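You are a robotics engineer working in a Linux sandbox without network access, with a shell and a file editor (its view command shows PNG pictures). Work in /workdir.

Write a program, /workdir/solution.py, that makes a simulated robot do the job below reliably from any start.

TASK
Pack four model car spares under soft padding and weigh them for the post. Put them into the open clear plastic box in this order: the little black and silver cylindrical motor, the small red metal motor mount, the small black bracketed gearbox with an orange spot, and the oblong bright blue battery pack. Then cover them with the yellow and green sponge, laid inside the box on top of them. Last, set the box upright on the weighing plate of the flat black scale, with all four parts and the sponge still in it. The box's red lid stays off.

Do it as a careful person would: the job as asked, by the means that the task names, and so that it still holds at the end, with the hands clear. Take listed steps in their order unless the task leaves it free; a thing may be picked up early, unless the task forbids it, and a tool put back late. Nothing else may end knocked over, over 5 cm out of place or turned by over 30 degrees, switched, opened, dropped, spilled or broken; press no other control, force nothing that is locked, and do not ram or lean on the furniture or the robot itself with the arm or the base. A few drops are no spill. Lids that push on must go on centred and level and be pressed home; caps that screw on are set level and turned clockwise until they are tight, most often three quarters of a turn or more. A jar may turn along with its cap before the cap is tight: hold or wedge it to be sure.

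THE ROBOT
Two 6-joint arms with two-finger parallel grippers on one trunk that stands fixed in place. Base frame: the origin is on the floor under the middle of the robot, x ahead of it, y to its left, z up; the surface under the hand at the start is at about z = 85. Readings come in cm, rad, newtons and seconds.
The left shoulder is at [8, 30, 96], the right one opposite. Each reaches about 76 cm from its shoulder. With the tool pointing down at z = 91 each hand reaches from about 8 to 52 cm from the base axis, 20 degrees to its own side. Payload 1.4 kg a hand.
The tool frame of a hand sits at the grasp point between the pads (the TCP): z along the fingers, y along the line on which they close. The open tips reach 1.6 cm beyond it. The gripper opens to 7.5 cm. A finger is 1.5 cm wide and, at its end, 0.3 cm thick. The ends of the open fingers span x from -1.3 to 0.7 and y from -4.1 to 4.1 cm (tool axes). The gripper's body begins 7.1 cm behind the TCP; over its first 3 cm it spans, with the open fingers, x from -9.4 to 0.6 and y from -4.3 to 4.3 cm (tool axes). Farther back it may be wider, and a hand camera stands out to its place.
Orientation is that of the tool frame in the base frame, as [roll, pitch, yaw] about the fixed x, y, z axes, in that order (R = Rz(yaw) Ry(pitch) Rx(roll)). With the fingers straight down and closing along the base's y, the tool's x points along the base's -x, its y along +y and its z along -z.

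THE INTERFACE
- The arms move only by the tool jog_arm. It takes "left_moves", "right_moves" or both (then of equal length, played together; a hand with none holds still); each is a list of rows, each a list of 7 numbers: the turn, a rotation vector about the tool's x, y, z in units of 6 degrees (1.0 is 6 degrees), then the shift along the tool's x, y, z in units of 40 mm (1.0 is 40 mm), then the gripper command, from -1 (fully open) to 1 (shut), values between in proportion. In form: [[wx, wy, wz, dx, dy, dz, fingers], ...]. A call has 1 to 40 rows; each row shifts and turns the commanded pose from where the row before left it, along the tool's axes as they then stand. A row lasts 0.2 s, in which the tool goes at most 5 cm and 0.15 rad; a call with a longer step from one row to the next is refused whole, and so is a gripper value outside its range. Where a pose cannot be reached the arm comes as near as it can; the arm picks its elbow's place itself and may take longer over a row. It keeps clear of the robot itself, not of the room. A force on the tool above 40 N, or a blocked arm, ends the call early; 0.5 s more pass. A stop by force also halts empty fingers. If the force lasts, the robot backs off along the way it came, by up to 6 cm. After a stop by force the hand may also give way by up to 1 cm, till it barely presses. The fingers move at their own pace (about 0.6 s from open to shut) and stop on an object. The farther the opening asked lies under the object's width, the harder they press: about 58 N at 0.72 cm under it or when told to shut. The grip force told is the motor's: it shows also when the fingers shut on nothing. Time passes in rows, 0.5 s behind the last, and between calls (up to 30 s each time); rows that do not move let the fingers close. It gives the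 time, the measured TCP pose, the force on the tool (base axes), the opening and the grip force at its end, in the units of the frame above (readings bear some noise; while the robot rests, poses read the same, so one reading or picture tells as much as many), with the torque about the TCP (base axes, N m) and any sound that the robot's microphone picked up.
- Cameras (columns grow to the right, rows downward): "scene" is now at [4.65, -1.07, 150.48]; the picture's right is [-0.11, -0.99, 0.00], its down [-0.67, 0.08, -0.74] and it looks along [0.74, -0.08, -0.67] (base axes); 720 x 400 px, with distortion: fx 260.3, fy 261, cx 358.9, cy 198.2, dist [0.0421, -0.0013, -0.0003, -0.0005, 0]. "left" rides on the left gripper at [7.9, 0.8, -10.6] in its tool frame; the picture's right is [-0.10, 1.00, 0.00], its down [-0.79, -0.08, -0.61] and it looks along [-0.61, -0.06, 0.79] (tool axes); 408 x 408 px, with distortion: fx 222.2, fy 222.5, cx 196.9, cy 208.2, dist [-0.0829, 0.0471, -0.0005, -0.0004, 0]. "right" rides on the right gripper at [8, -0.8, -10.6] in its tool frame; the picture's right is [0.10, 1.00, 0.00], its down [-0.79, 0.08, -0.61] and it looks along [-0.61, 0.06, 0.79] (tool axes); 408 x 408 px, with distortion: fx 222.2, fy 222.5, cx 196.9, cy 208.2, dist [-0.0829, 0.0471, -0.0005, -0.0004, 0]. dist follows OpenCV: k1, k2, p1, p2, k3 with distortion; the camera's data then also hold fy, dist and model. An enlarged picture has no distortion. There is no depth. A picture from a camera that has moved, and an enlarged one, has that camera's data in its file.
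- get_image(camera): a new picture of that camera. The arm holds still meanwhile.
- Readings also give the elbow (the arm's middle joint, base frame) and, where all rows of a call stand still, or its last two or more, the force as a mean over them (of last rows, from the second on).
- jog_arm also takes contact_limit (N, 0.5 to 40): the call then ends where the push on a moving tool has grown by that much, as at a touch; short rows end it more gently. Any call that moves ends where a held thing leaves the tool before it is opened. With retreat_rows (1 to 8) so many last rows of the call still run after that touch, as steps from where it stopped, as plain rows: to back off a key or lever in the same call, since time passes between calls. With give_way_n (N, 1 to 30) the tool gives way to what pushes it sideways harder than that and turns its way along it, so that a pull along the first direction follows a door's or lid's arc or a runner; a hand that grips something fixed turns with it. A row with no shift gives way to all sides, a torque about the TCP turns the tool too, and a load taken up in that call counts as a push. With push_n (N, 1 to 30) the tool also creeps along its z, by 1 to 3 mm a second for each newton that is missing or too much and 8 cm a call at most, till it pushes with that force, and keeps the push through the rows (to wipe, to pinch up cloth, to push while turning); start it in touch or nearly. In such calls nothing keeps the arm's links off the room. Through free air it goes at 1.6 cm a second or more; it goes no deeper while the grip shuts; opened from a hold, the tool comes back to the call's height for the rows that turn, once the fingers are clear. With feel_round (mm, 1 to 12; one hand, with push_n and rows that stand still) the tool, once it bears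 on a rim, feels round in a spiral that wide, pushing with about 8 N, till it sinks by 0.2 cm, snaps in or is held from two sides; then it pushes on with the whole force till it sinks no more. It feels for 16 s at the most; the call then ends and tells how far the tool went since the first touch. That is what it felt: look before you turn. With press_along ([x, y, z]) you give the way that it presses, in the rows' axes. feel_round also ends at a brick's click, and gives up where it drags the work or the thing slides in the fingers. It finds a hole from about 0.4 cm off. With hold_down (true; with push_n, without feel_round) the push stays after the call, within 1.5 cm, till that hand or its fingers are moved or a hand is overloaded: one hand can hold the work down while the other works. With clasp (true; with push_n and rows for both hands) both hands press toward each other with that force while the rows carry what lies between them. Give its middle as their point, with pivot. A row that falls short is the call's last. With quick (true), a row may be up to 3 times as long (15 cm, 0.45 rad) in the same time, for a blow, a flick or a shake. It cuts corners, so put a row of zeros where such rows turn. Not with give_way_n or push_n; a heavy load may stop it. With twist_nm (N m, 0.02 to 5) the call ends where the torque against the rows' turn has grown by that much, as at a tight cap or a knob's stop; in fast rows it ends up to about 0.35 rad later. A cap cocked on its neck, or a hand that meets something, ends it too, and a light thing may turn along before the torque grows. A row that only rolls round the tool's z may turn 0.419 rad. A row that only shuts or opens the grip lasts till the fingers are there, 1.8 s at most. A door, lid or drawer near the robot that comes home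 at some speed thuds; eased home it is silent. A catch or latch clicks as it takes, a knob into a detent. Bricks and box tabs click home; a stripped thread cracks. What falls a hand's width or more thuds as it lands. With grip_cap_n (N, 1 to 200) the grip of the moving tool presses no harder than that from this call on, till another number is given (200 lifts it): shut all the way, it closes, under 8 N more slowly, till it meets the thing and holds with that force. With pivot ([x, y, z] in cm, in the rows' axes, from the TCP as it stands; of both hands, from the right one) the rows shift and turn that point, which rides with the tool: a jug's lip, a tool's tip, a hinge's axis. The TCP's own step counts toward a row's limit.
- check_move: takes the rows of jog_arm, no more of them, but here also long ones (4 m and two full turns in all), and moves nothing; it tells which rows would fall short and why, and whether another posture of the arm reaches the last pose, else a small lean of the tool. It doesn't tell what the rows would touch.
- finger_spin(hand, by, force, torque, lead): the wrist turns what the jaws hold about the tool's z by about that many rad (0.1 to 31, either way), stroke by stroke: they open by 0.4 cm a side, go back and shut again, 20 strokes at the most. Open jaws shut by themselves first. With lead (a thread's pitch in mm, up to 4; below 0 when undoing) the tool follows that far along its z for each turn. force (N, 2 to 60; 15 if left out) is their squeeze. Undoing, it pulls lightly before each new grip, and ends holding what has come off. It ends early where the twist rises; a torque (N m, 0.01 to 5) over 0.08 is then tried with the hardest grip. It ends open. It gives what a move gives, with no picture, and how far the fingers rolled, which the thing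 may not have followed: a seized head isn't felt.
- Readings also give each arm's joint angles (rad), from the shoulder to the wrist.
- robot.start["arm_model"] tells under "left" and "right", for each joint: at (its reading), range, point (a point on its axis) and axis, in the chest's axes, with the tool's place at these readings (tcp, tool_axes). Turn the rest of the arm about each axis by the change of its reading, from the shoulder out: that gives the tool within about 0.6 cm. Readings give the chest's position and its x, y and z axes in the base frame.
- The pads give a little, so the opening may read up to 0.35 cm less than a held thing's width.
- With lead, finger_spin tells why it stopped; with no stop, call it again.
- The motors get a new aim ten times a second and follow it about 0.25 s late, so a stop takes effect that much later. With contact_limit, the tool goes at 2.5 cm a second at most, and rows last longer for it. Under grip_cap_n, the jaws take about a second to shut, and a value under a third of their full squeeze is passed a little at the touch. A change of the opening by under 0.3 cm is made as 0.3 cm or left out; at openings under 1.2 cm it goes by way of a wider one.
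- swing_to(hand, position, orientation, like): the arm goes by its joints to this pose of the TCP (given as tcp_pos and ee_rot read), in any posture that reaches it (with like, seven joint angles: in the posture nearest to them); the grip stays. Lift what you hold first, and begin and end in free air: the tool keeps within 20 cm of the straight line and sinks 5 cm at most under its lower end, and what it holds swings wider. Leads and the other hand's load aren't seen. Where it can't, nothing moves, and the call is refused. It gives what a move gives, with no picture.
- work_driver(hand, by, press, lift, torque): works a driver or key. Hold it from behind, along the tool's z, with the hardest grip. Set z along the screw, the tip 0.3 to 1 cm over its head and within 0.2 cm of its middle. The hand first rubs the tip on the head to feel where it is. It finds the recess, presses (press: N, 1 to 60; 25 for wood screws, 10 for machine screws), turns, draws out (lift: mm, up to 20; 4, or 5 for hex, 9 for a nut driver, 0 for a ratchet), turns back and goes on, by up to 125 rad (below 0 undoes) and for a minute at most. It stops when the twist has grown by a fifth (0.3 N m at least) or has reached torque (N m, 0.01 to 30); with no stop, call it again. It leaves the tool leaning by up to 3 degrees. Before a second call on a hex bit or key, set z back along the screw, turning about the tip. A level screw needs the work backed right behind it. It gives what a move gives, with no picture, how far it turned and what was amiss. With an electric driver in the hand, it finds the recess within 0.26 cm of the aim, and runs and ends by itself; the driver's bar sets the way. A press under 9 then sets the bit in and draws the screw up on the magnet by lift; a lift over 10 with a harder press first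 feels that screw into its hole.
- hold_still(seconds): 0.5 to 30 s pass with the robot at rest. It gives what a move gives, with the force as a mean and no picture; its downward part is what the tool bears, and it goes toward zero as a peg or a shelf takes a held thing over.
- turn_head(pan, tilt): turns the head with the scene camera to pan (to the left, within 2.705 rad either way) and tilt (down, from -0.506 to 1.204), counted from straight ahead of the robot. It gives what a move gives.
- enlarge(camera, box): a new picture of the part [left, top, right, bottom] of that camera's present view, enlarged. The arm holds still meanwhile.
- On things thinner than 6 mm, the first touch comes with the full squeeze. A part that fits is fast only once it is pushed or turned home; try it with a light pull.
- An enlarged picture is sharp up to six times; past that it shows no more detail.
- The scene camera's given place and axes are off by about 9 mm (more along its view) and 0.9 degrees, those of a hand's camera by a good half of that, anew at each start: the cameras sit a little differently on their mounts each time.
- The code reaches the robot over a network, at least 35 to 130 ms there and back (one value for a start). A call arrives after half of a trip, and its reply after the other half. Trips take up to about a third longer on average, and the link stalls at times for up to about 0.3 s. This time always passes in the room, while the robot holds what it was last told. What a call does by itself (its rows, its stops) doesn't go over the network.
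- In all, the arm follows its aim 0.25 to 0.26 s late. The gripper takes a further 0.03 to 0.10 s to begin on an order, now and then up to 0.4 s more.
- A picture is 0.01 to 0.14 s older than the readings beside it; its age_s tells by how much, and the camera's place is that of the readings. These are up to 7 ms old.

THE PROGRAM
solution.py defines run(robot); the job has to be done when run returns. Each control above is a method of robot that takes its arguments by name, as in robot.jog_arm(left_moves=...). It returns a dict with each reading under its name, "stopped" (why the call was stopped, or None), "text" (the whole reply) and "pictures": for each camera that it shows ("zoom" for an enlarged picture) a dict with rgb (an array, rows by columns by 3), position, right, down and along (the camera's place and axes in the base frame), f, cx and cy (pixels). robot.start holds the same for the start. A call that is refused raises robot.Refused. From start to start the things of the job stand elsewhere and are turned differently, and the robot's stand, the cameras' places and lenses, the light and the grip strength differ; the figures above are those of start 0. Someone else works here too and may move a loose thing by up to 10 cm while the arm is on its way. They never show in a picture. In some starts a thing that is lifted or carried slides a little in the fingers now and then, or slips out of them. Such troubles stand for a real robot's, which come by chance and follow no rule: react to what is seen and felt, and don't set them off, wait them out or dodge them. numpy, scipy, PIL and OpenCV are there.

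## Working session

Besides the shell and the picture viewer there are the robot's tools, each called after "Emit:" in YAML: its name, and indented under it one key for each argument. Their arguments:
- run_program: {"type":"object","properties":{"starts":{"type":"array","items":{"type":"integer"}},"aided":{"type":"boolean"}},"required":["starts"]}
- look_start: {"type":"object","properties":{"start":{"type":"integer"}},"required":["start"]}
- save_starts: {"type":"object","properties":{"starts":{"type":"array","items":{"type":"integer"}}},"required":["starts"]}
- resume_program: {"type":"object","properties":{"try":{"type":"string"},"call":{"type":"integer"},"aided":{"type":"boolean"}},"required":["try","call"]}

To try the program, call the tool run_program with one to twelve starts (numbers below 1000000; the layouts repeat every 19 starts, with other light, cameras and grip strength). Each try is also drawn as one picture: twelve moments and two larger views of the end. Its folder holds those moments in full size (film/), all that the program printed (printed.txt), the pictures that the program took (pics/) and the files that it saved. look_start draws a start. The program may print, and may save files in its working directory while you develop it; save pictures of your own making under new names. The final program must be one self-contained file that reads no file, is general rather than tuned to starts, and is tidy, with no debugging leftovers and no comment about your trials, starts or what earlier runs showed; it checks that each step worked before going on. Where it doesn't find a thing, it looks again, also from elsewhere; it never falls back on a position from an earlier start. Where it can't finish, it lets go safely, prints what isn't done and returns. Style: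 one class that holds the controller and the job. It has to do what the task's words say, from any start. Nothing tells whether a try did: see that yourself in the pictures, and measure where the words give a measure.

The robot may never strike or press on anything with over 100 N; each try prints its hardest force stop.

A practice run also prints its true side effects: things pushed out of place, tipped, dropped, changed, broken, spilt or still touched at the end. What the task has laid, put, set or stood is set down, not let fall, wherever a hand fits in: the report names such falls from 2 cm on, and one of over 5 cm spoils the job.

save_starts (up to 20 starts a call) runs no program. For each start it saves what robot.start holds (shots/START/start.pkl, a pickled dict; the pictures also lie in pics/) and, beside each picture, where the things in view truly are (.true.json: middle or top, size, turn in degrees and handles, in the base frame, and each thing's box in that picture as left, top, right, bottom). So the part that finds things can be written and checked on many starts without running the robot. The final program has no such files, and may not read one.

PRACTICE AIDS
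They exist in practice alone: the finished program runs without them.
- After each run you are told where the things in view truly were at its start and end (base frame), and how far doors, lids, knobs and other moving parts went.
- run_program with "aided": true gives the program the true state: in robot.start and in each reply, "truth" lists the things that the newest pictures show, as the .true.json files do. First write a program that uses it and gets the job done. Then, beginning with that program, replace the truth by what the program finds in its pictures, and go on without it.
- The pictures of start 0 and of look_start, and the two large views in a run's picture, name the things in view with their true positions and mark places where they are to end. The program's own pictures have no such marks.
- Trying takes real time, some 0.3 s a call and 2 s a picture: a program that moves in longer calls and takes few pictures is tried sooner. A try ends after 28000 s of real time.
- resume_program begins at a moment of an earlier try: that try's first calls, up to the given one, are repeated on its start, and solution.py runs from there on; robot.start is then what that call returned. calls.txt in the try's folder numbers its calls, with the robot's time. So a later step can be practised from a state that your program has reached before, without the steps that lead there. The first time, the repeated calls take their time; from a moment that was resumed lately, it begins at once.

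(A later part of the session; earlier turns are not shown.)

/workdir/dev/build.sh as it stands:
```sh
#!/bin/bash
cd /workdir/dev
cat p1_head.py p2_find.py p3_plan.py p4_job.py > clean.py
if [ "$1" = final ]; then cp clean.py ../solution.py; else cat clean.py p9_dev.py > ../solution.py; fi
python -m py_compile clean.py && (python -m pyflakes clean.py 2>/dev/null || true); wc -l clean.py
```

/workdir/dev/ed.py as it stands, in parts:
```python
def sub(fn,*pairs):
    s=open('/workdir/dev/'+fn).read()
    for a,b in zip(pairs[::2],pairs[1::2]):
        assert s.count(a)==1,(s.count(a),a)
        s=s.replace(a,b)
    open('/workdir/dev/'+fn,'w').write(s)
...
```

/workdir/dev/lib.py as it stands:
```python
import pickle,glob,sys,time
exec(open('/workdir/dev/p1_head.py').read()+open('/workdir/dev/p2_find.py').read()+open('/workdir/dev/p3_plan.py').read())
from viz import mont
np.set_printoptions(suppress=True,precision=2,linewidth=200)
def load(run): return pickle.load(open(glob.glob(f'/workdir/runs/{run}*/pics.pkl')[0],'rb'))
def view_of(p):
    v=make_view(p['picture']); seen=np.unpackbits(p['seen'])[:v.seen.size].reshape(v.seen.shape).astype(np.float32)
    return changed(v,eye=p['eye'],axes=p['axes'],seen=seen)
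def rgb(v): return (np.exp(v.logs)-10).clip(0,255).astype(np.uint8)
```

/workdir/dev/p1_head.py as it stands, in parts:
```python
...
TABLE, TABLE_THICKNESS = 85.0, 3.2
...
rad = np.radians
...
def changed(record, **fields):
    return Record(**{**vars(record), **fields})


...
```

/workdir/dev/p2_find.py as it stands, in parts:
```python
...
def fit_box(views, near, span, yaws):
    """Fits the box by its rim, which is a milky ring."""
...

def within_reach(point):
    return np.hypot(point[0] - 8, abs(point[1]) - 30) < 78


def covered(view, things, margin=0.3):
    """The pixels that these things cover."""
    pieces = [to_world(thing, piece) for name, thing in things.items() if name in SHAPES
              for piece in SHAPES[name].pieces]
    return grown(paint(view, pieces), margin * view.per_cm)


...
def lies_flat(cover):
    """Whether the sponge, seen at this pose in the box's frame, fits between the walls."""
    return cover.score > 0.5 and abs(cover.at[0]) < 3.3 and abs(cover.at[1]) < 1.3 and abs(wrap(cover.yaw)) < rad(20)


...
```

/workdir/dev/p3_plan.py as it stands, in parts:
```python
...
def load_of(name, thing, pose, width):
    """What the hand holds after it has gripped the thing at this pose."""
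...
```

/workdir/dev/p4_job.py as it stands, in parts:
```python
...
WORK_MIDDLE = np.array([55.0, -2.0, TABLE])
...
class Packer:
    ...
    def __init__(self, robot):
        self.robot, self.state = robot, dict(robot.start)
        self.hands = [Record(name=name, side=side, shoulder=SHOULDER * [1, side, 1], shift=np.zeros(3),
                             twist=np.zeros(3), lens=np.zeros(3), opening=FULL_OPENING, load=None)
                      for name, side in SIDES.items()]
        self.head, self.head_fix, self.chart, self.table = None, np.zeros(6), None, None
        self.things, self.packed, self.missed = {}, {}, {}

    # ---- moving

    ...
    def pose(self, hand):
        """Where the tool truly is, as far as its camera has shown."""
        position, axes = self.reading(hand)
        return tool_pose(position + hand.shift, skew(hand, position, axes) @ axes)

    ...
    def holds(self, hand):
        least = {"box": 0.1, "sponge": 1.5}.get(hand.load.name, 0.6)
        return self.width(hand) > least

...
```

```bash
cd /workdir/dev; sed -n 290,540p p4_job.py; cat p9_dev.py; cat t23.py; cat t29.py
```

```text
        """Tells whether the head sees the thing where it belongs, and notes what is packed.

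        A part that is hidden by the rim counts as packed if it was laid there and the box has stayed."""
        box = self.things.get("box")
        if name == "box":
            scale = self.things.get("scale")
            return bool(box and scale and np.linalg.norm(to_local(scale, box.at)[:2] - [PLATE_OFFSET, 0]) < 2.2)
        self.packed.pop(name, None)
        if not box or name in self.things and not laid:
            return False
        views = [self.zoom(box.at + 2 * UP, 36)]
        if name == "sponge":
            thing = find_cover(views, box, SPONGE_TOP)
            if thing and not lies_flat(thing):
                self.things[name], thing = placed(box, find_cover(views, box, PERCHED_TOP) or thing), None
        else:
            others = {key: placed(box, self.packed[key]) if key in self.packed else self.things[key]
                      for key in PARTS if key != name and key in {**self.packed, **self.things}}
            thing = find_packed(views, box, name, others)
            if not thing and laid and name not in self.things and np.linalg.norm(laid.box.at - box.at) < 1.5:
                thing = laid
        if thing:
            self.packed[name] = thing
            self.things.pop(name, None)
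        return bool(thing)

    # ---- handling

    def refit(self, view, name):
        """The thing as this view shows it, if it is still at its last known place."""
        old = self.things[name]
        if name == "box":
            new, play = fit_box([view], old.at, 2.5, [old.yaw]), 2.5
        else:
            new, play = fit_small([view], self.table, self.things, name, old.at, [old.yaw]), 1.5
        still = new.score > STILL_SCORE[name] and np.abs(new.at - old.at).max() < play
        return changed(old, at=new.at) if still else None

    def vantage(self, hand, name, hover):
        """The pose over a thing, or one near it if the hand's camera could not see the thing well from there."""
        length, width, height = SHAPES[name].size
        top = to_world(self.things[name], np.insert(outline(length / 2, width / 2, width / 3), 2, height, axis=1))
        return viewpoint(hand, top, self.things, hover).pose

    def descend(self, hand, pose, rises):
        """Goes down to a pose in stages, gently. Tells whether the hand got there."""
        for rise in rises:
            if not self.settle_at(hand, backed(pose, rise), 0.22 if rise == rises[-1] else 0.45, contact_limit=18):
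                break
        return self.miss(hand, pose) < 0.6

    def holds(self, hand):
        least = {"box": 0.1, "sponge": 1.5}.get(hand.load.name, 0.6)
        return self.width(hand) > least

    def inspect(self, hand, name, hover):
        """Takes the hand over a thing, and gives the thing as its camera sees it, or None.

        If that camera misses the thing, the head has to see it at the same place once more."""
        old = self.things[name]
        if not self.travel(hand, self.vantage(hand, name, hover)):
            return None
        confirmed = np.linalg.norm(self.missed.pop(name, np.inf) - old.at) < 0.8
        new = self.refit(self.look(hand), name)
        if not new and not confirmed:
            self.missed[name] = old.at
            return None
        return new or old

    def pick(self, name, plan):
        """Takes the thing up, and tells whether the hand holds it."""
        hand, old, rise = plan.hand, self.things[name], PICK_RISE[name]
        hand.opening = FULL_OPENING if name == "box" else plan.opening
        new = self.inspect(hand, name, backed(plan.pose, rise))
        if not new:
            return False
        self.things[name], hand.opening = new, plan.opening
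        pose = carried(plan.pose, old, new)
        if self.miss(hand, backed(pose, rise)) > 2.5:
            self.travel(hand, backed(pose, rise), TABLE + 11)
            self.look(hand)
        if self.descend(hand, pose, (2.8, 1.4, 0)):
            self.set_fingers(hand, 0.0, grip_cap_n=GRIP_FORCE[name])
            hand.load = load_of(name, new, self.pose(hand), plan.width)
            if self.holds(hand):
                self.withdraw(hand, lift_off(hand, hand.load, self.things), 1.0 if name == "box" else 1.8)
                if self.holds(hand):
                    return True
        hand.load = None
        self.set_fingers(hand, plan.opening)
        self.withdraw(hand, backed(np.r_[self.pose(hand)[:2], pose[2:]], rise), 2.0)
        return False

    def aim_at_box(self, hand):
        """Carries the load over the box. Gives the pose for setting it down there, or None."""
        name, start, confirmed = hand.load.name, self.pose(hand), False
        for _ in range(TRIES):
            old, place = self.things["box"], set_down(hand, hand.load, self.things, self.packed)
            if place is None:
                return None
            self.carry(hand, self.vantage(hand, "box", backed(place.pose, PLACE_RISE[name])))
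            if not self.holds(hand):
                return None
            new = self.refit(self.look(hand), "box") or confirmed and old
            if new:
                self.things["box"] = new
                pose = carried(place.pose, old, new)
                self.carry(hand, backed(pose, PLACE_RISE[name]))
                return pose
            self.carry(hand, start)
            new = self.find_box([self.zoom(WORK_MIDDLE, 100)])
            if new is None:
                return None
            self.things["box"], confirmed = new, np.linalg.norm(new.at - old.at) < 1
        return None

    def aim_at_scale(self, hand):
        """Carries the box over the scale. Gives the pose for setting it down there, or None."""
        scale, place = self.things["scale"], set_down(hand, hand.load, self.things, self.packed)
        if place is None:
            return None
        self.carry(hand, backed(place.pose, PLACE_RISE["box"]))
        view = stitch([self.zoom(scale.at, 60)], scale.at[:2] - 18, scale.at[:2] + 18, 8)
        bare = grown(bare_table(view), -1) & grown(silhouette(view, "scale", scale), -1.4 * view.per_cm)
        return None if bare.sum() > 6 * view.per_cm ** 2 else place.pose

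    def carry(self, hand, goal):
        """Takes the load to a pose without letting it sink under the higher of the way's two ends."""
        if hand.load.name == "box":
            self.settle_at(hand, goal, 0.8, 1.3)
        elif self.miss(hand, goal) > 0.8:
            self.travel(hand, goal, max(goal[2], self.pose(hand)[2] - 0.5), 2.2)

    def release(self, hand, pose):
        """Lets go and draws the fingers out.

        Fingers that meet the box's walls would lift it: they ease off, and open further a little higher up."""
        load, hand.load = hand.load, None
        opening = FULL_OPENING if load.name == "sponge" else release_opening(load)
        for _ in range(4):
            self.set_fingers(hand, opening)
            if self.width(hand) < opening - 0.1:
                self.set_fingers(hand, self.width(hand) - 0.32)
            if self.width(hand) > load.width + SLACK - 0.1:
                break
            self.shrug(hand)
        self.withdraw(hand, backed(pose, max(PLACE_RISE[load.name], 4.5)), 1.2)
        self.set_fingers(hand, FULL_OPENING)

    def put(self, hand):
        """Sets the load down at its place, or back where it was. Gives its pose in the box's frame, or None."""
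        load = hand.load
        pose = self.aim_at_scale(hand) if load.name == "box" else self.aim_at_box(hand)
        if pose is None or not self.holds(hand):
            self.put_aside(hand, load.source)
            return None
        self.descend(hand, pose, (-0.2,) if load.name == "box" else (3.0, 1.4, 0))
        box, corners, held = self.things["box"], tool_points(self.pose(hand), load.corners), self.holds(hand)
        self.release(hand, pose)
        foot_place = np.r_[corners.mean(0)[:2], corners[:, 2].min()]
        return Record(at=to_local(box, foot_place), yaw=pose[3] + load.yaw - box.yaw, box=box) if held else None

    def put_aside(self, hand, pose):
        """Sets the load down on the table."""
        if self.holds(hand):
            self.carry(hand, backed(pose, PICK_RISE[hand.load.name]))
            self.descend(hand, pose, (1.4, 0))
            self.release(hand, pose)
        hand.load = None

    def fetch_box(self, plan):
        """Stands the box at a handier place on the table."""
        if self.pick("box", plan):
            place = plan.destination(plan.hand, plan.hand.load, self.things, self.packed) or plan.place
            self.put_aside(plan.hand, place.pose)
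        self.park(plan.hand)

    def draw_nearer(self, name, plan):
        """Presses the fingertips on a thing that cannot be gripped where it lies, and slides it to a better place."""
        hand, hover = plan.hand, backed(plan.pose, DRAG_RISE)
        if self.inspect(hand, name, hover):
            hand.opening = plan.opening
            if self.travel(hand, hover, TABLE + 11) and self.settle_at(hand, raised(plan.pose, 1.2), 0.3):
                self.move(hand, raised(plan.pose, -PRESS_DEPTH), 0.8)
                self.move(hand, np.r_[plan.end[:2], self.pose(hand)[2], plan.end[3:]], 0.8)
            self.withdraw(hand, backed(self.pose(hand), DRAG_RISE), 1.5)
        self.park(hand)

    def advance(self, name):
        """Takes a thing to its place or, if that cannot be done well, prepares the way. Tells how it was laid."""
        carry_plan = partial(plan_transfer, self.hands, name, packed=self.packed)
        drag_plan = partial(plan_drag, self.hands, name)
        plan, fetch, drag, laid = carry_plan(self.things), None, None, None
        if name != "box":
            if (not plan or plan.place.cost > TIGHT_COST[name]) and grasp_options(self.hands, name, self.things, self.packed):
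                fetch = plan_fetch(self.hands, self.things, self.packed, carry_plan)
            if not plan and not fetch:
                drag = drag_plan(self.things)
                fetch = not drag and plan_fetch(self.hands, self.things, self.packed, drag_plan)
        if fetch and (not plan or fetch.cost < plan.cost):
            self.fetch_box(fetch)
        elif plan:
            laid = self.put(plan.hand) if self.pick(name, plan) else None
            self.park(plan.hand)
        elif drag:
            self.draw_nearer(name, drag)
        else:
            raise RuntimeError(f"the {name} is out of reach")
        return laid

    def transfer(self, name):
        """Brings a thing to its place, trying again till the head sees it there."""
        laid = None
        for _ in range(TRIES):
            if self.is_placed(name, laid):
                return
            for needed in ("box", "scale" if name == "box" else name):
                if needed not in self.things:
                    self.search(needed)
            laid = self.advance(name)
            self.survey()
        if not self.is_placed(name, laid):
            raise RuntimeError(f"the {name} could not be brought to its place")

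    def let_go(self):
        """Puts back what a hand still holds, and takes the hands clear."""
        for hand in self.hands:
            with suppress(self.robot.Refused):
                if hand.load:
                    self.put_aside(hand, hand.load.source)
                self.park(hand)

    def run(self):
        """Does the steps in order. The last two come up again, as a check that they still hold."""
        steps = [*PARTS, "sponge", "box", "sponge", "box"]
        try:
            self.set_up()
            while steps:
                self.transfer(steps[0])
                steps.pop(0)
        except Exception as trouble:
            print(f"Not done: {', '.join(dict.fromkeys(steps))} ({trouble}).")
            self.let_go()


def run(robot):
    Packer(robot).run()


# ======== development logging (not part of the final program)
import pickle, time, traceback
np.set_printoptions(suppress=True, precision=2, linewidth=200)
_LOG = open('dev.log', 'w'); _PICS = []; _P = [None]; _TRUTH = {}
_NAMES = {'motor': 'brushless motor', 'mount': 'motor mount', 'gearbox': 'small bracketed gearbox', 'battery': 'small battery pack', 'sponge': 'sponge', 'box': 'food box', 'scale': 'scale'}
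def _log(*a):
    print('%6.1f' % _P[0].state.get('time', 0), *a, file=_LOG, flush=True)
def _fmt(x):
    if isinstance(x, Record):
        if hasattr(x, 'at'): return '(%.2f,%.2f,%.1f y%.0f s%.2f%s)' % (*x.at, np.degrees(x.yaw), getattr(x, 'score', 0), ' sh%.2f' % x.shine if hasattr(x, 'shine') else '')
        if hasattr(x, 'side'): return x.name
        if hasattr(x, 'pose'): return '<cost %.1f %s %s>' % (x.cost, _fmt(x.pose), _fmt(getattr(x, 'hand', '')))
        if hasattr(x, 'rays'): return '<n%d rot %s shift %s>' % (len(x.rays), np.degrees(x.nudge[:3]), x.nudge[3:])
        if hasattr(x, 'logs'): return 'view'
        return 'rec'
    if isinstance(x, np.ndarray) and x.shape == (6,): return '[%.2f %.2f %.2f | %.0f %.0f %.0f]' % (*x[:3], *np.degrees(x[3:]))
    if isinstance(x, np.ndarray) and x.size > 8: return 'arr'
    if isinstance(x, dict): return ' '.join(f'{k}:{_fmt(v)}' for k, v in x.items() if k != 'clutter')
    if isinstance(x, (list, tuple)): return '[' + ','.join(_fmt(v) for v in x) + ']'
    if isinstance(x, float): return '%.2f' % x
    return str(x)
def _wrap_fn(name, args=()):
    f = globals().get(name)
    if f is None: return
    def g(*a, **k):
        t = time.process_time(); r = f(*a, **k)
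        _log('   ', name, *[_fmt(a[i]) for i in args], '->', _fmt(r), '%.1fs' % (time.process_time() - t)); return r
    globals()[name] = g
for _n, _a in (('register', ()), ('fit_box', (2,)), ('fit_small', (3,)), ('find_packed', (2,)), ('find_cover', ()), ('plan_fetch', ()), ('lift_off', ()), ('camera_shift', ()), ('find_scale', ()), ('find_sponge', ()), ('viewpoint', ()), ('plan_drag', (1,))): _wrap_fn(_n, _a)
_mv = make_view
def make_view(p):
    v = _mv(p); v.picture = p; return v
def _keep(tag, v):
    p = _P[0]
    _PICS.append(dict(tag=tag, time=p.state.get('time'), picture=v.picture, eye=v.eye, axes=v.axes, seen=np.packbits(v.seen > 0), table=p.table,
                      things={k: t for k, t in p.things.items() if k != 'clutter'}, packed=dict(p.packed), truth=dict(_TRUTH), step=getattr(p, '_step', None)))
    _log('    pic', len(_PICS) - 1, tag)
def _wrap(name, before=False, after=None):
    f = getattr(Packer, name, None)
    if f is None: return
    def g(self, *a, **k):
        _P[0] = self
        if name == 'transfer': self._step = a[0]
        if before: _log(name.upper(), *[_fmt(x) for x in a])
        r = f(self, *a, **k)
        if after: after(self, r, *a, **k)
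        elif before: _log(name, '->', _fmt(r))
        return r
    setattr(Packer, name, g)
def _after_move(self, r, hand, goal, *a, **k):
    p = self.pose(hand); e = p - goal; e[3:] = wrap(e[3:])
    _log('  move', hand.name[0], _fmt(goal), 'err', e[:3], np.degrees(e[3:]).round(1), 'w%.2f' % self.width(hand), 'F', np.round(self.state[hand.name + '_wrist_force']), self.state['stopped'] or '',
         *[l for l in self.state['text'].split('\n') if 'reach' in l or 'ound' in l or 'heard' in l])
def _after_call(self, r, *a, **k):
    for t in r.get('truth') or []: _TRUTH[t['name']] = t
def _truth():
    return ' '.join('%s(%.2f,%.2f,%.2f y%.0f)' % (k[:3], *_TRUTH[n]['centre'], _TRUTH[n].get('yaw', 0)) for k, n in _NAMES.items() if n in _TRUTH and 'centre' in _TRUTH[n])
for _n in ('transfer', 'pick', 'put', 'park', 'descend', 'draw_nearer', 'search', 'is_placed', 'let_go', 'put_aside', 'fetch_box', 'release', 'aim_at_box', 'aim_at_scale', 'inspect'): _wrap(_n, True)
_wrap('move', after=_after_move)
_pt = plan_transfer
def plan_transfer(*a, **k):
    r = _pt(*a, **k)
    if a[2] is _P[0].things and len(a) < 5: _log('    plan_transfer', a[1], '->', _fmt(r))
    return r
_lg = Packer.let_go
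def _let_go(self):
    _log(traceback.format_exc()[-900:]); _lg(self)
Packer.let_go = _let_go
_wrap('set_fingers', after=lambda s, r, h, o, **k: _log('  fingers', o, k, '-> w%.2f' % s.width(h), 'grip', s.state[h.name + '_gripper_force'], 'pose', _fmt(s.pose(h)), 'F', np.round(s.state[h.name + '_wrist_force']), s.state['stopped'] or ''))
_wrap('zoom', after=lambda s, r, p, h: _keep('zoom%d' % h, r))
_wrap('look', after=lambda s, r, h: (_keep('look' + h.name[0] + ('H' if h.load else ''), r), _log('    bias', h.shift, np.degrees(h.twist), _truth())))
_wrap('refit', after=lambda s, r, v, n: _log('    refit', n, 'OK' if r else 'MOVED'))
_wrap('survey', after=lambda s, r, *a: _log('  survey', _fmt(s.things), '\n        truth', _truth()))
_wrap('set_up', after=lambda s, r: _log('head', np.degrees(s.head_fix[:3]), s.head_fix[3:], [(h.lens, h.shift, np.degrees(h.twist)) for h in s.hands]))
class _Spy:
    def __init__(s, r): s._r = r
    def __getattr__(s, n):
        f = getattr(s._r, n)
        if n in ('get_image', 'enlarge'):
            def g(**k):
                r = f(**k)
                for t in r.get('truth') or []: _TRUTH[t['name']] = t
                return r
            return g
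        return f
def run(robot):
    p = Packer(_Spy(robot)); _P[0] = p
    try: p.run()
    except Exception: _log(traceback.format_exc()); print(traceback.format_exc()[-600:])
    finally: pickle.dump(_PICS, open('pics.pkl', 'wb')); _log('END cpu %.0f' % time.process_time())
src=open("t16.py").read(); exec(src[:src.index("if __name__")])
exec(open('p4_job.py').read())
F=lambda q:Record(at=q[:3],yaw=q[3])
class Dry(Packer):
    def __init__(s,th,hands): s.things,s.packed,s.hands,s.out=th,{},hands,[]
    def park(s,h): pass
    def fetch_box(s,p):
        b=s.things['box']=placed(F(p.place.pose),inside_box(F(p.pose),s.things['box'])); b.at[2]=85; s.out.append('FETCH%.1f(%.0f,%.0f,%.0f)'%(p.cost,*b.at[:2],np.degrees(b.yaw)))
    def draw_nearer(s,n,p):
        b=s.things[n]=placed(F(p.end),inside_box(F(p.pose),s.things[n])); s.out.append('DRAG%.1f(%.0f,%.0f,%.0f)'%(p.cost,*b.at[:2],np.degrees(b.yaw)))
    def pick(s,n,p):
        s.n,s.p=n,p; lo=lift_off(p.hand,load_of(n,s.things[n],p.pose,p.width),s.things); d=np.linalg.norm((lo-p.pose)[:2])
        s.out.append('%s%s%.1f/%.1f%s'%(n[:3],p.hand.name[0].upper(),p.cost,p.place.cost,'' if n=='box' else '^' if lo[2]-p.pose[2]>5 else '>%.0f'%d if d>0.5 else '')); return True
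    def put(s,h):
        new=placed(F(s.p.place.pose),inside_box(F(s.p.pose),s.things[s.n]))
        if s.n!='box': s.things.pop(s.n); s.packed[s.n]=inside_box(s.things['box'],new); s.packed[s.n].at[2]=1.8 if s.n=='sponge' else 0.4; s.out[-1]+='@%.1f'%s.packed[s.n].at[0]
        return True
def dry(th,hands):
    d=Dry(th,hands); t0=time.time()
    try:
        for n in [*PARTS,'sponge','box']:
            for i in range(8):
                if d.advance(n): break
            else: d.out.append('STUCK'); break
    except RuntimeError as e: d.out.append('FAIL '+str(e))
    return ' '.join(d.out)+' %.0fs'%(time.time()-t0)
if __name__=='__main__':
    hands[1].twist=rad([-3.2,0.5,-2.3]); hands[1].shift=np.array([.25,.47,.7]); hands[0].twist=rad([-2,0.5,1])
    for n in map(int,sys.argv[1:]): print(n,dry(world(n),hands),flush=True)
from lib import *
exec(open('p4_job.py').read())
src=open('t23.py').read(); exec(src[src.index('F=lambda'):src.index("if __name__")])
import re
def world(run):
    P=load(run); i=[k for k,p in enumerate(P) if p['tag']=='zoom100'][1]; p=P[i]; nxt=[q for q in P[i+1:] if q['tag']!='zoom25'][0]; th=dict(nxt['things'])
    view=read_colours(stitch([view_of(p)],CHART_LOW,CHART_HIGH,8),p['table'])
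    th['clutter']=clutter_map(view,view.known & ~(covered(view, th,1.0) | shaded(view, th)))
    l=[x for x in open(glob.glob(f'/workdir/runs/{run}*/dev.log')[0]) if ' head [' in x][0]; A=[np.array(eval(a)) for a in re.findall(r'array\((\[[^]]*\])',l)]
    hands=[Record(name=n,side=s,shoulder=SHOULDER*[1,s,1],shift=A[3*k+1],twist=rad(A[3*k+2]),load=None) for k,(n,s) in enumerate(SIDES.items())]
    return th,hands,view
if __name__=='__main__':
    ims=[]
    for run in sys.argv[2:]:
        th,hands,view=world(run); im=rgb(view).copy(); px=lambda q:((q[:,:2]-CHART_LOW)*8).astype(np.int32)
        im[np.abs(th['clutter'].margins)<0.13]=(0,255,0)
        class D(Dry):
            def fetch_box(s,p): Dry.fetch_box(s,p); cv2.polylines(im,[px(to_world(s.things['box'],SHAPES['box'].pieces[0][20:]))],True,(0,255,255))
            def draw_nearer(s,n,p): Dry.draw_nearer(s,n,p); cv2.polylines(im,[px(to_world(s.things[n],SHAPES[n].pieces[0][:20]))],True,(255,255,0))
        d=D(th,hands); t0=time.time()
        try:
            for n in [*PARTS,'sponge','box']:
                for i in range(8):
                    if d.advance(n): break
                else: d.out.append('STUCK'); break
        except RuntimeError as e: d.out.append('FAIL '+str(e))
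        print(run,' '.join(d.out),'%.0fs'%(time.time()-t0),flush=True); ims.append(im[200:750,:450])
    mont(ims,4,sys.argv[1],1.0,sys.argv[2:])
```

```bash
cd /workdir/dev; sed -i 's/src.index("if __name__")\])/src.rindex("if __name__")])/' t29.py; ./build.sh; cat lib.py | head -40; ls ../runs | tail -40; (timeout 550 python t29.py /tmp/a.png 020_start90 020_start109 > /tmp/o1.txt 2>&1 &  timeout 550 python t29.py /tmp/b.png 016_start67 020_start39 > /tmp/o2.txt 2>&1; wait); cat /tmp/o1.txt /tmp/o2.txt
```

```text
1490 clean.py
import pickle,glob,sys,time
exec(open('/workdir/dev/p1_head.py').read()+open('/workdir/dev/p2_find.py').read()+open('/workdir/dev/p3_plan.py').read())
from viz import mont
np.set_printoptions(suppress=True,precision=2,linewidth=200)
def load(run): return pickle.load(open(glob.glob(f'/workdir/runs/{run}*/pics.pkl')[0],'rb'))
def view_of(p):
    v=make_view(p['picture']); seen=np.unpackbits(p['seen'])[:v.seen.size].reshape(v.seen.shape).astype(np.float32)
    return changed(v,eye=p['eye'],axes=p['axes'],seen=seen)
def rgb(v): return (np.exp(v.logs)-10).clip(0,255).astype(np.uint8)
008_start14
009_start10
010_start0
010_start1
010_start10
010_start14
011_start22
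011_start26
011_start29
011_start33
012_start48
012_start52
013_start21
013_start23
013_start24
013_start25
013_start27
013_start28
013_start30
013_start71
014_start31
014_start34
015_start34
016_start32
016_start35
016_start36
016_start37
016_start42
016_start47
016_start67
016_start90
017_start37
018_start37
019_start27
020_start109
020_start32
020_start37
020_start39
020_start42
020_start90
020_start90 FETCH1.6(52,-3,-43) motL1.0/1.0>2@-2.7 mouL2.9/2.9>2@-3.1 geaL2.4/2.1@0.0 batL3.1/3.1>1@3.4 DRAG7.3(64,-15,69) FETCH9.7(46,7,-93) spoR7.0/3.8>1@0.6 boxL1.1/0.5 114s
020_start109 FETCH1.6(52,-3,-42) motL1.0/1.0>2@-2.7 mouL2.8/2.8>2@-3.1 geaL2.4/2.1@0.0 batL3.1/3.1>1@3.4 DRAG7.3(65,-15,70) FETCH14.7(46,6,-12) spoR12.5/4.1>1@0.9 boxL1.6/1.0 111s
016_start67 motL1.0/1.0>3@-2.7 mouL3.4/3.3@-2.9 geaL2.6/2.3@0.0 batL3.1/3.1>4@3.4 DRAG4.4(64,-16,154) spoR6.8/3.6>1@0.7 boxR0.9/0.1 48s
020_start39 motL0.0/0.0>7@-3.1 mouL4.8/4.2>2@-2.7 geaL2.1/1.3@0.1 batL2.4/1.8>5@3.4 spoR7.1/4.4@0.5 boxL0.9/0.0 120s
```

View /tmp/a.png

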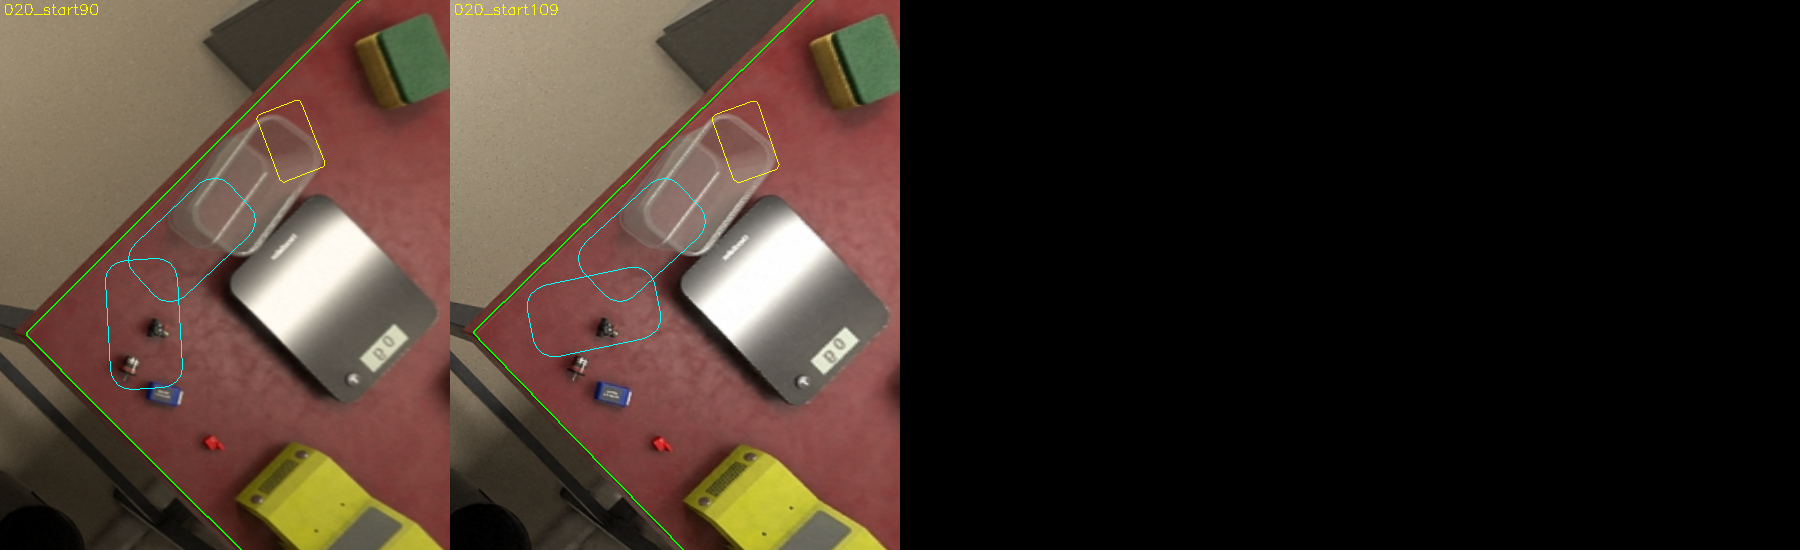

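View /tmp/b.png

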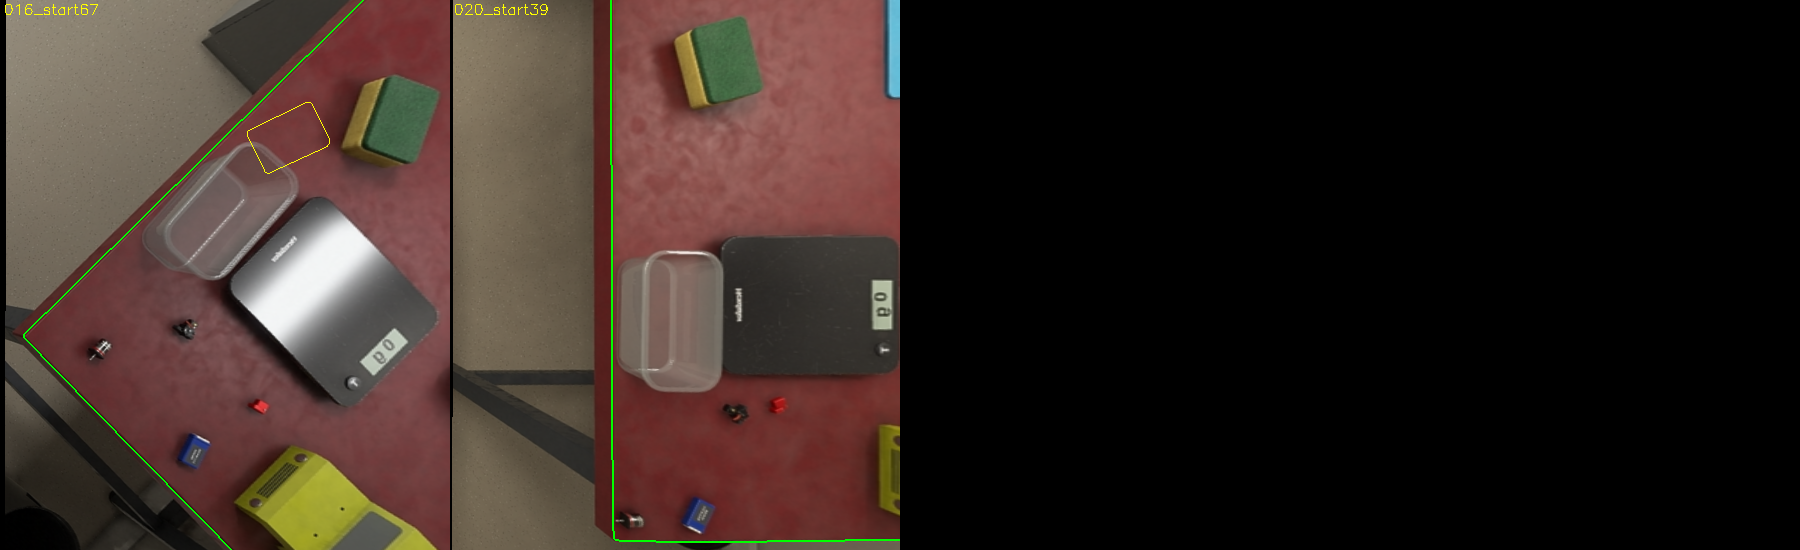

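```bash
cd /workdir/dev; cat ed.py; grep -h "find_cover" ../runs/0{13,14,15,16,17,18,19,20}_*/dev.log | awk '{print $4,$5,$6}' | sort | uniq | head -100 | column -c 200
```

```text
def sub(fn,*pairs):
    s=open('/workdir/dev/'+fn).read()
    for a,b in zip(pairs[::2],pairs[1::2]):
        assert s.count(a)==1,(s.count(a),a)
        s=s.replace(a,b)
    open('/workdir/dev/'+fn,'w').write(s)
def between(fn,a,b,new):
    s=open('/workdir/dev/'+fn).read(); assert s.count(a)==1,(s.count(a),a); i=s.index(a); j=s.index(b,i+1) if b else len(s)
    open('/workdir/dev/'+fn,'w').write(s[:i]+new+s[j:])bash: column: command not found
grep: ../runs/015_*/dev.log: No such file or directory
grep: ../runs/019_*/dev.log: No such file or directory
```

```bash
cd /workdir/dev; for f in ../runs/0{13,16,20}_*/dev.log; do echo -n "$(basename $(dirname $f)) "; grep -h "find_cover" $f | awk '{printf "%s %s %s ", $4,$5,$6}' | sed 's/[0-9.]*s //g'; echo; done
```

```text
013_start21 (1.30,0.31,1.8 y4 s0.94) (1.30,0.49,1.8 y6 s0.90) 
013_start23 
013_start24 (1.10,0.41,1.8 y2 s0.92) (1.11,0.48,1.8 y6 s0.87) 
013_start25 (1.19,0.32,1.8 y-4 s0.93) (1.21,0.38,1.8 y-0 s0.90) 
013_start27 (1.00,0.09,1.8 y2 s0.95) (1.10,0.07,1.8 y2 s0.94) 
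013_start28 
013_start30 (0.90,0.40,1.8 y4 s0.92) (1.01,0.27,1.8 y2 s0.89) 
013_start71 
016_start32 (1.07,0.47,1.8 y2 s0.92) (1.10,0.60,1.8 y4 s0.88) 
016_start35 (0.74,0.19,1.8 y-2 s0.95) (0.80,0.49,1.8 y4 s0.91) 
016_start36 (1.21,0.28,1.8 y4 s0.93) (1.10,-0.06,1.8 y-4 s0.94) 
016_start37 (1.90,0.23,1.8 y12 s0.84) (2.00,0.28,1.8 y14 s0.82) 
016_start42 (1.59,0.36,1.8 y8 s0.91) (1.60,0.30,1.8 y12 s0.89) 
016_start47 (1.31,0.28,1.8 y-2 s0.94) (1.21,0.38,1.8 y0 s0.92) 
016_start67 (1.35,-0.02,1.8 y-2 s0.90) (0.99,0.09,1.8 y-2 s0.97) 
016_start90 
020_start109 (1.00,0.10,1.8 y0 s0.97) (0.78,0.20,1.8 y-4 s0.95) 
020_start32 (0.56,0.45,1.8 y-2 s0.92) (0.71,0.79,1.8 y2 s0.86) 
020_start37 (1.00,0.40,1.8 y2 s0.93) (1.12,0.57,1.8 y2 s0.91) 
020_start39 (0.41,0.39,1.8 y-4 s0.94) (0.20,0.11,1.8 y-8 s0.87) 
020_start42 (0.30,0.30,1.8 y-4 s0.92) (0.41,0.69,1.8 y2 s0.87) 
020_start90 (0.31,0.85,1.8 y10 s0.90) (0.17,3.15,1.8 y2 s0.80) (-0.29,-0.34,4.8 y2 s0.82) (0.17,3.15,1.8 y2 s0.79) (-0.29,-0.34,4.8 y2 s0.82) (1.49,2.05,1.8 y0 s0.88) (0.18,-0.09,4.8 y2 s0.88) (1.14,0.40,1.8 y-4 s0.82) 
```

```bash
cd /workdir/dev; grep -n "truth\|find_cover\|TRANSFER\|DRAW\|PICK \|RELEASE" ../runs/020_start90/dev.log | tail -48 | cut -c1-260
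```

```text
132:  99.1 PICK mount <cost 4.1 [53.63 21.77 86.79 | 53 30 0] left>
176: 147.7 RELEASE left [51.83 -6.62 87.25 | -52 37 -6]
194:        truth mot(54.60,-6.10,86.20 y45) mou(51.80,-7.10,85.90 y-145) gea(47.10,8.30,85.60 y28) bat(47.70,16.30,85.50 y-166) spo(76.70,-24.90,86.60 y0) box(53.80,-8.40,88.00 y-48) sca(67.90,4.20,85.90 y135)
200: 162.9 TRANSFER gearbox
204: 162.9 PICK gearbox <cost 3.2 [46.50 7.82 86.75 | 410 35 0] right>
243: 207.8 RELEASE right [54.37 -9.61 87.52 | 43 28 6]
261:        truth mot(54.60,-6.10,86.20 y45) mou(51.80,-7.10,85.90 y-145) gea(55.10,-9.70,86.00 y23) bat(47.70,16.30,85.50 y-166) spo(76.70,-24.90,86.60 y0) box(53.80,-8.40,88.00 y-48) sca(67.90,4.20,85.90 y135)
267: 221.2 TRANSFER battery
273: 221.2 PICK box <cost 7.6 [48.26 -2.98 90.37 | 46 25 -5] right>
310: 280.3 RELEASE right [38.97 9.74 90.06 | 45 25 -5]
332:        truth mot(45.00,7.40,86.20 y46) mou(42.20,6.40,85.90 y-143) gea(45.70,3.80,86.00 y24) bat(47.70,16.30,85.50 y-166) spo(76.70,-24.90,86.60 y0) box(44.30,5.10,88.00 y-47) sca(67.90,4.20,85.90 y135)
337: 295.4 PICK battery <cost 7.0 [47.92 15.99 86.81 | 372 10 0] left>
377: 356.6 RELEASE left [45.09 2.60 87.57 | 43 24 -6]
394:        truth mot(45.00,7.40,86.20 y46) mou(42.30,6.40,85.90 y-144) gea(46.00,4.00,86.00 y25) bat(44.60,2.70,86.70 y-134) spo(76.70,-24.90,86.60 y0) box(44.30,5.10,88.00 y-47) sca(67.90,4.20,85.90 y135)
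400: 369.3 TRANSFER sponge
405: 369.3 DRAW_NEARER sponge <cost 6.8 [76.98 -23.76 89.08 | -72 27 62] right>
436:        truth mot(45.00,7.40,86.20 y46) mou(42.30,6.40,85.90 y-144) gea(46.00,4.00,86.00 y25) bat(44.60,2.70,86.70 y-134) spo(65.20,-17.60,86.60 y0) box(44.30,5.10,88.00 y-47) sca(67.90,4.20,85.90 y135)
442: 399.2 PICK box <cost 14.2 [39.04 10.35 90.37 | 45 25 -5] left>
478: 454.1 RELEASE left [43.94 13.33 90.39 | 15 25 -5]
497:        truth mot(47.40,7.70,86.20 y15) mou(44.50,8.30,85.90 y-174) gea(46.60,4.40,86.00 y-6) bat(44.70,3.90,86.70 y-165) spo(65.20,-17.60,86.60 y0) box(45.70,6.10,88.00 y-77) sca(67.90,4.20,85.90 y135)
502: 465.4 DRAW_NEARER sponge <cost 3.9 [65.71 -17.81 89.42 | 12 42 -0] right>
532:        truth mot(47.40,7.70,86.20 y15) mou(44.50,8.30,85.90 y-174) gea(46.60,4.40,86.00 y-6) bat(44.70,3.90,86.70 y-165) spo(62.30,-13.70,86.60 y0) box(45.70,6.10,88.00 y-77) sca(67.90,4.20,85.90 y135)
536: 496.0 PICK sponge <cost 3.9 [61.39 -14.09 88.08 | 402 45 0] right>
586: 537.2 RELEASE right [46.27 4.95 91.01 | 103 50 -0]
611:        truth mot(47.70,7.70,86.20 y16) mou(44.70,8.40,85.90 y-173) gea(47.30,4.50,86.00 y-3) bat(44.90,3.70,86.60 y-166) spo(45.90,5.90,89.20 y0) box(45.90,6.00,88.00 y-76) sca(67.90,4.20,85.90 y135)
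614: 579.0     find_cover -> (0.31,0.85,1.8 y10 s0.90) 0.1s
617: 579.0 TRANSFER box
621: 579.0 PICK box <cost 1.0 [43.77 13.35 90.12 | 19 50 -7] left>
658: 606.6 RELEASE left [64.17 10.26 91.99 | 380 50 -8]
676:        truth mot(68.20,4.60,88.00 y13) mou(65.20,5.20,87.70 y-174) gea(67.80,1.30,87.80 y-3) bat(65.40,0.60,88.30 y-167) spo(66.50,2.90,90.90 y0) box(66.40,2.90,89.80 y-77) sca(67.90,4.20,85.90 y135)
680: 620.9 TRANSFER sponge
683: 620.9     find_cover -> (0.17,3.15,1.8 y2 s0.80) 0.1s
684: 620.9     find_cover -> (-0.29,-0.34,4.8 y2 s0.82) 0.1s
688: 620.9 DRAW_NEARER sponge <cost 6.3 [66.21 4.02 95.78 | -24 58 0] left>
711:        truth mot(68.20,4.60,88.00 y13) mou(65.20,5.20,87.70 y-174) gea(67.80,1.30,87.80 y-3) bat(65.40,0.60,88.30 y-167) spo(66.50,2.90,90.90 y0) box(66.40,2.90,89.80 y-77) sca(67.90,4.20,85.90 y135)
714: 640.9     find_cover -> (0.17,3.15,1.8 y2 s0.79) 0.1s
715: 640.9     find_cover -> (-0.29,-0.34,4.8 y2 s0.82) 0.1s
719: 640.9 DRAW_NEARER sponge <cost 6.3 [66.21 4.02 95.78 | -24 58 0] left>
749:        truth mot(56.30,-0.90,87.80 y4) mou(53.90,-0.60,87.10 y-155) gea(58.30,-3.00,87.60 y13) bat(55.60,-4.50,87.10 y-151) spo(55.40,-2.60,89.80 y0) box(55.40,-2.30,89.30 y-60) sca(67.90,4.20,85.90 y135)
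752: 673.4     find_cover -> (1.49,2.05,1.8 y0 s0.88) 0.1s
753: 673.4     find_cover -> (0.18,-0.09,4.8 y2 s0.88) 0.1s
756: 673.4 PICK sponge <cost 4.6 [54.66 -1.81 92.88 | 299 45 0] left>
791:        truth mot(54.40,-3.20,86.20 y-7) mou(51.40,-3.80,85.90 y-134) gea(57.60,-3.60,86.00 y32) bat(55.30,-6.00,85.90 y-131) spo(55.30,-3.90,88.50 y0) box(54.60,-3.50,88.00 y-45) sca(67.90,4.20,85.90 y135)
794: 706.9     find_cover -> (1.14,0.40,1.8 y-4 s0.82) 0.1s
797: 706.9 TRANSFER box
801: 706.9 PICK box <cost 1.2 [48.78 1.61 89.95 | 54 60 -9] right>
841: 737.0 RELEASE right [60.92 8.17 92.07 | 412 61 -10]
861:        truth mot(65.90,2.90,88.00 y-21) mou(63.10,2.90,87.70 y-142) gea(70.10,1.70,87.80 y17) bat(66.70,0.50,87.70 y-139) spo(66.80,2.30,90.30 y0) box(66.30,3.20,89.80 y-49) sca(67.90,4.30,85.90 y135)
```

```bash
cd /workdir/dev; sed -n 668,688p ../runs/020_start90/dev.log | cut -c1-260; cat showpics.py
```

```text
 620.9   move l [22.00 55.00 101.00 | 57 10 0] err [-0.06 -0.08  0.05] [ 0.2  0.4 -0.3] w7.45 F [2. 4. 2.] 
 620.9 park -> None
 620.9     pic 46 zoom100
 620.9     fit_box 1.50 -> (45.88,5.14,85.0 y-84 s0.10) 0.1s
 620.9     fit_box 32 -> (68.38,3.00,85.0 y-77 s0.50) 0.4s
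 620.9     fit_box 1.00 -> (66.22,2.93,86.8 y-76 s0.42) 0.1s
 620.9     find_scale -> (67.88,4.16,85.0 y45 s0.95) 0.1s
 620.9   survey box:(66.22,2.93,86.8 y-76 s0.42) scale:(67.88,4.16,85.0 y45 s0.95) 
        truth mot(68.20,4.60,88.00 y13) mou(65.20,5.20,87.70 y-174) gea(67.80,1.30,87.80 y-3) bat(65.40,0.60,88.30 y-167) spo(66.50,2.90,90.90 y0) box(66.40,2.90,89.80 y-77) sca(67.90,4.20,85.90 y135)
 620.9 IS_PLACED box (7.86,19.56,2.0 y361 s0.00)
 620.9 is_placed -> True
 620.9 transfer -> None
 620.9 TRANSFER sponge
 620.9 IS_PLACED sponge None
 620.9     pic 47 zoom36
 620.9     find_cover -> (0.17,3.15,1.8 y2 s0.80) 0.1s
 620.9     find_cover -> (-0.29,-0.34,4.8 y2 s0.82) 0.1s
 620.9 is_placed -> False
 620.9     plan_transfer sponge -> None
 620.9     plan_drag sponge -> <cost 6.3 [66.21 4.02 95.78 | -24 58 0] left> 4.1s
 620.9 DRAW_NEARER sponge <cost 6.3 [66.21 4.02 95.78 | -24 58 0] left>
import pickle,sys,glob,numpy as np,cv2
from viz import mont
def load(run): return pickle.load(open(glob.glob(f'/workdir/runs/{run}*/pics.pkl')[0],'rb'))
if __name__=='__main__':
    P=load(sys.argv[1]); sel=sys.argv[2]; cols=int(sys.argv[3]); sc=float(sys.argv[4])
    idx=[int(a) for a in sel.split(',')] if sel[0].isdigit() else [i for i,p in enumerate(P) if p['tag'].startswith(sel)]
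    mont([P[i]['picture']['rgb'] for i in idx],cols,sys.argv[5] if len(sys.argv)>5 else '/tmp/a.png',sc,[f"{i} {P[i]['tag']} {P[i]['step']}" for i in idx])
```

```bash
cd /workdir/dev; python showpics.py 020_start90 43,47 2 1.2
```

```text
(no output)
```

View /tmp/a.png

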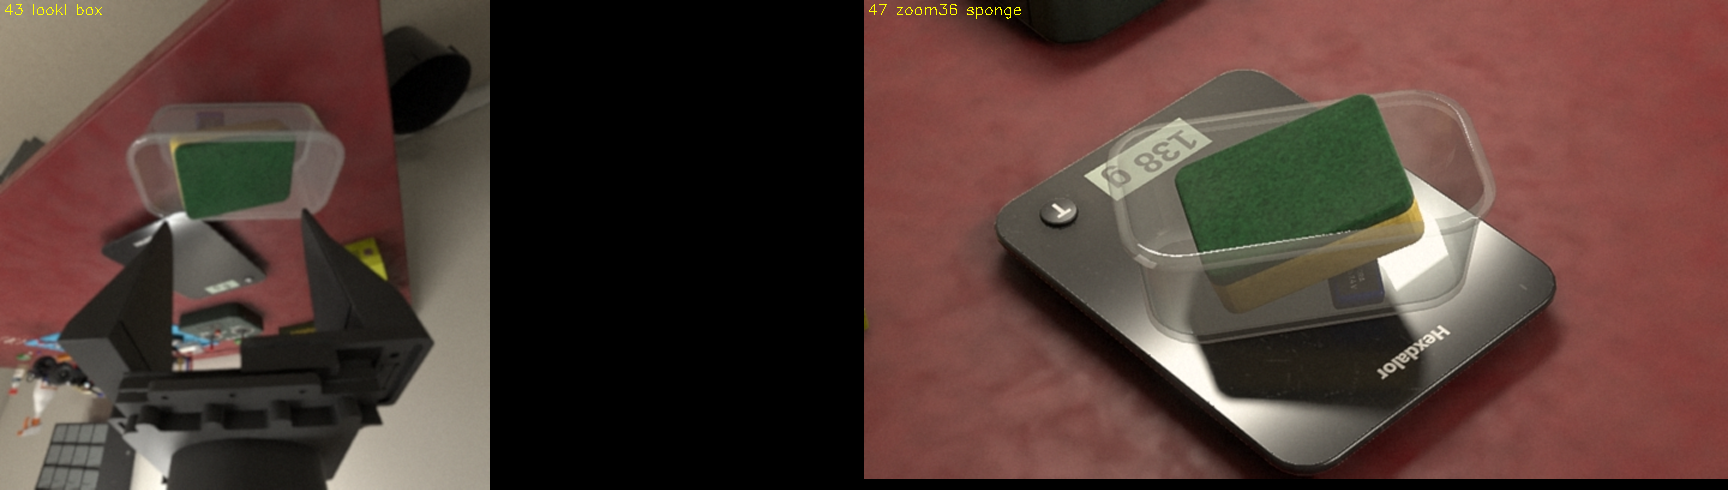

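```bash
cd /workdir/dev; python - <<'E'
from ed import *
sub('p4_job.py',
"""        self.things, self.packed, self.missed = {}, {}, {}
""","""        self.things, self.packed, self.missed = {}, {}, {}
        self.sponge_sunk = False  # whether it has been seen or felt to lie under the rim
""",
"""            if thing and not lies_flat(thing):
""","""            self.sponge_sunk = thing and (self.sponge_sunk or lies_flat(thing))
            if thing and not self.sponge_sunk:
""",
"""            hand.load = load_of(name, new, self.pose(hand), plan.width)
""","""            hand.load = load_of(name, new, self.pose(hand), plan.width)
            if name == "sponge":
                self.sponge_sunk = not on_table(new) and not self.holds(hand)
""",
"""            if not plan and not fetch:
""","""            if not plan and not fetch and on_table(self.things[name]):
""")
sub('p2_find.py',
"""def within_reach(point):""","""def on_table(thing):
    return thing.at[2] < TABLE + 1


def within_reach(point):""")
E
cat > t30.py <<'E'
from lib import *
exec(open('p4_job.py').read())
import os
for d in sorted(glob.glob('/workdir/runs/0[12][0136]_*')):
    if not os.path.exists(d+'/pics.pkl'): continue
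    P=load(os.path.basename(d)+'/'[:0]) if 0 else pickle.load(open(d+'/pics.pkl','rb'))
    Z=[p for p in P if p['tag']=='zoom100']
    if len(Z)<4 or 'table' not in Z[-1]: continue
    out=[]
    for p in (Z[1],Z[-1]):
        v=view_of(p); b=fit_box([v],WORK_MIDDLE,32,rad(np.arange(-88,91,4)))
        v2=changed(v,seen=v.seen*~covered(changed(v,per_cm=8),{'box':b},0.8))
        c=fit_box([v2],WORK_MIDDLE,32,rad(np.arange(-88,91,4)))
        out.append('%.2f(%.0f,%.0f)/%.2f'%(b.score,*b.at[:2],c.score))
    print(os.path.basename(d),*out,flush=True)
E
timeout 500 python t30.py
```

```text
010_start0 0.71(45,0)/0.33 0.56(61,-0)/0.33
010_start1 0.67(52,6)/0.29 0.67(72,5)/0.55
010_start10 0.74(52,-6)/0.30 0.30(62,29)/0.26
010_start14 0.71(55,-9)/0.33 0.71(53,-6)/0.31
011_start22 0.69(45,-5)/0.35 0.54(61,-5)/0.33
011_start26 0.84(42,-10)/0.35 0.48(61,-10)/0.34
011_start29 0.74(52,-6)/0.29 0.52(68,4)/0.30
011_start33 0.60(55,-9)/0.31 0.58(51,-6)/0.35
013_start21 0.67(45,-5)/0.38 0.52(61,-6)/0.39
013_start23 0.64(45,-5)/0.31 0.64(45,-5)/0.32
013_start24 0.76(45,-5)/0.34 0.44(61,-5)/0.35
013_start25 0.66(45,-5)/0.36 0.56(61,-5)/0.32
013_start27 0.72(40,-10)/0.33 0.55(56,-9)/0.33
013_start28 0.61(45,-10)/0.32 0.60(45,-10)/0.33
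013_start30 0.62(45,-5)/0.35 0.61(61,-5)/0.34
013_start71 0.72(55,-9)/0.31 0.73(44,4)/0.28
016_start32 0.66(43,-11)/0.32 0.60(61,-6)/0.32
016_start35 0.69(42,-10)/0.34 0.54(61,-10)/0.34
016_start36 0.64(44,-7)/0.29 0.62(60,-6)/0.31
016_start37 0.68(45,-5)/0.32 0.53(61,-6)/0.33
016_start42 0.70(45,-5)/0.31 0.51(61,-5)/0.31
016_start47 0.55(45,-10)/0.33 0.63(61,-10)/0.34
016_start67 0.60(52,-6)/0.32 0.60(69,4)/0.31
016_start90 0.58(50,-2)/0.32 0.57(50,-2)/0.31
020_start109 0.67(55,-9)/0.32 0.54(69,3)/0.33
020_start32 0.68(43,-11)/0.34 0.57(61,-5)/0.30
020_start37 0.68(45,-6)/0.32 0.55(61,-5)/0.33
020_start39 0.72(52,6)/0.34 0.63(71,5)/0.62
020_start42 0.68(45,-5)/0.32 0.59(61,-5)/0.32
020_start90 0.58(55,-9)/0.31 0.67(68,3)/0.30
```

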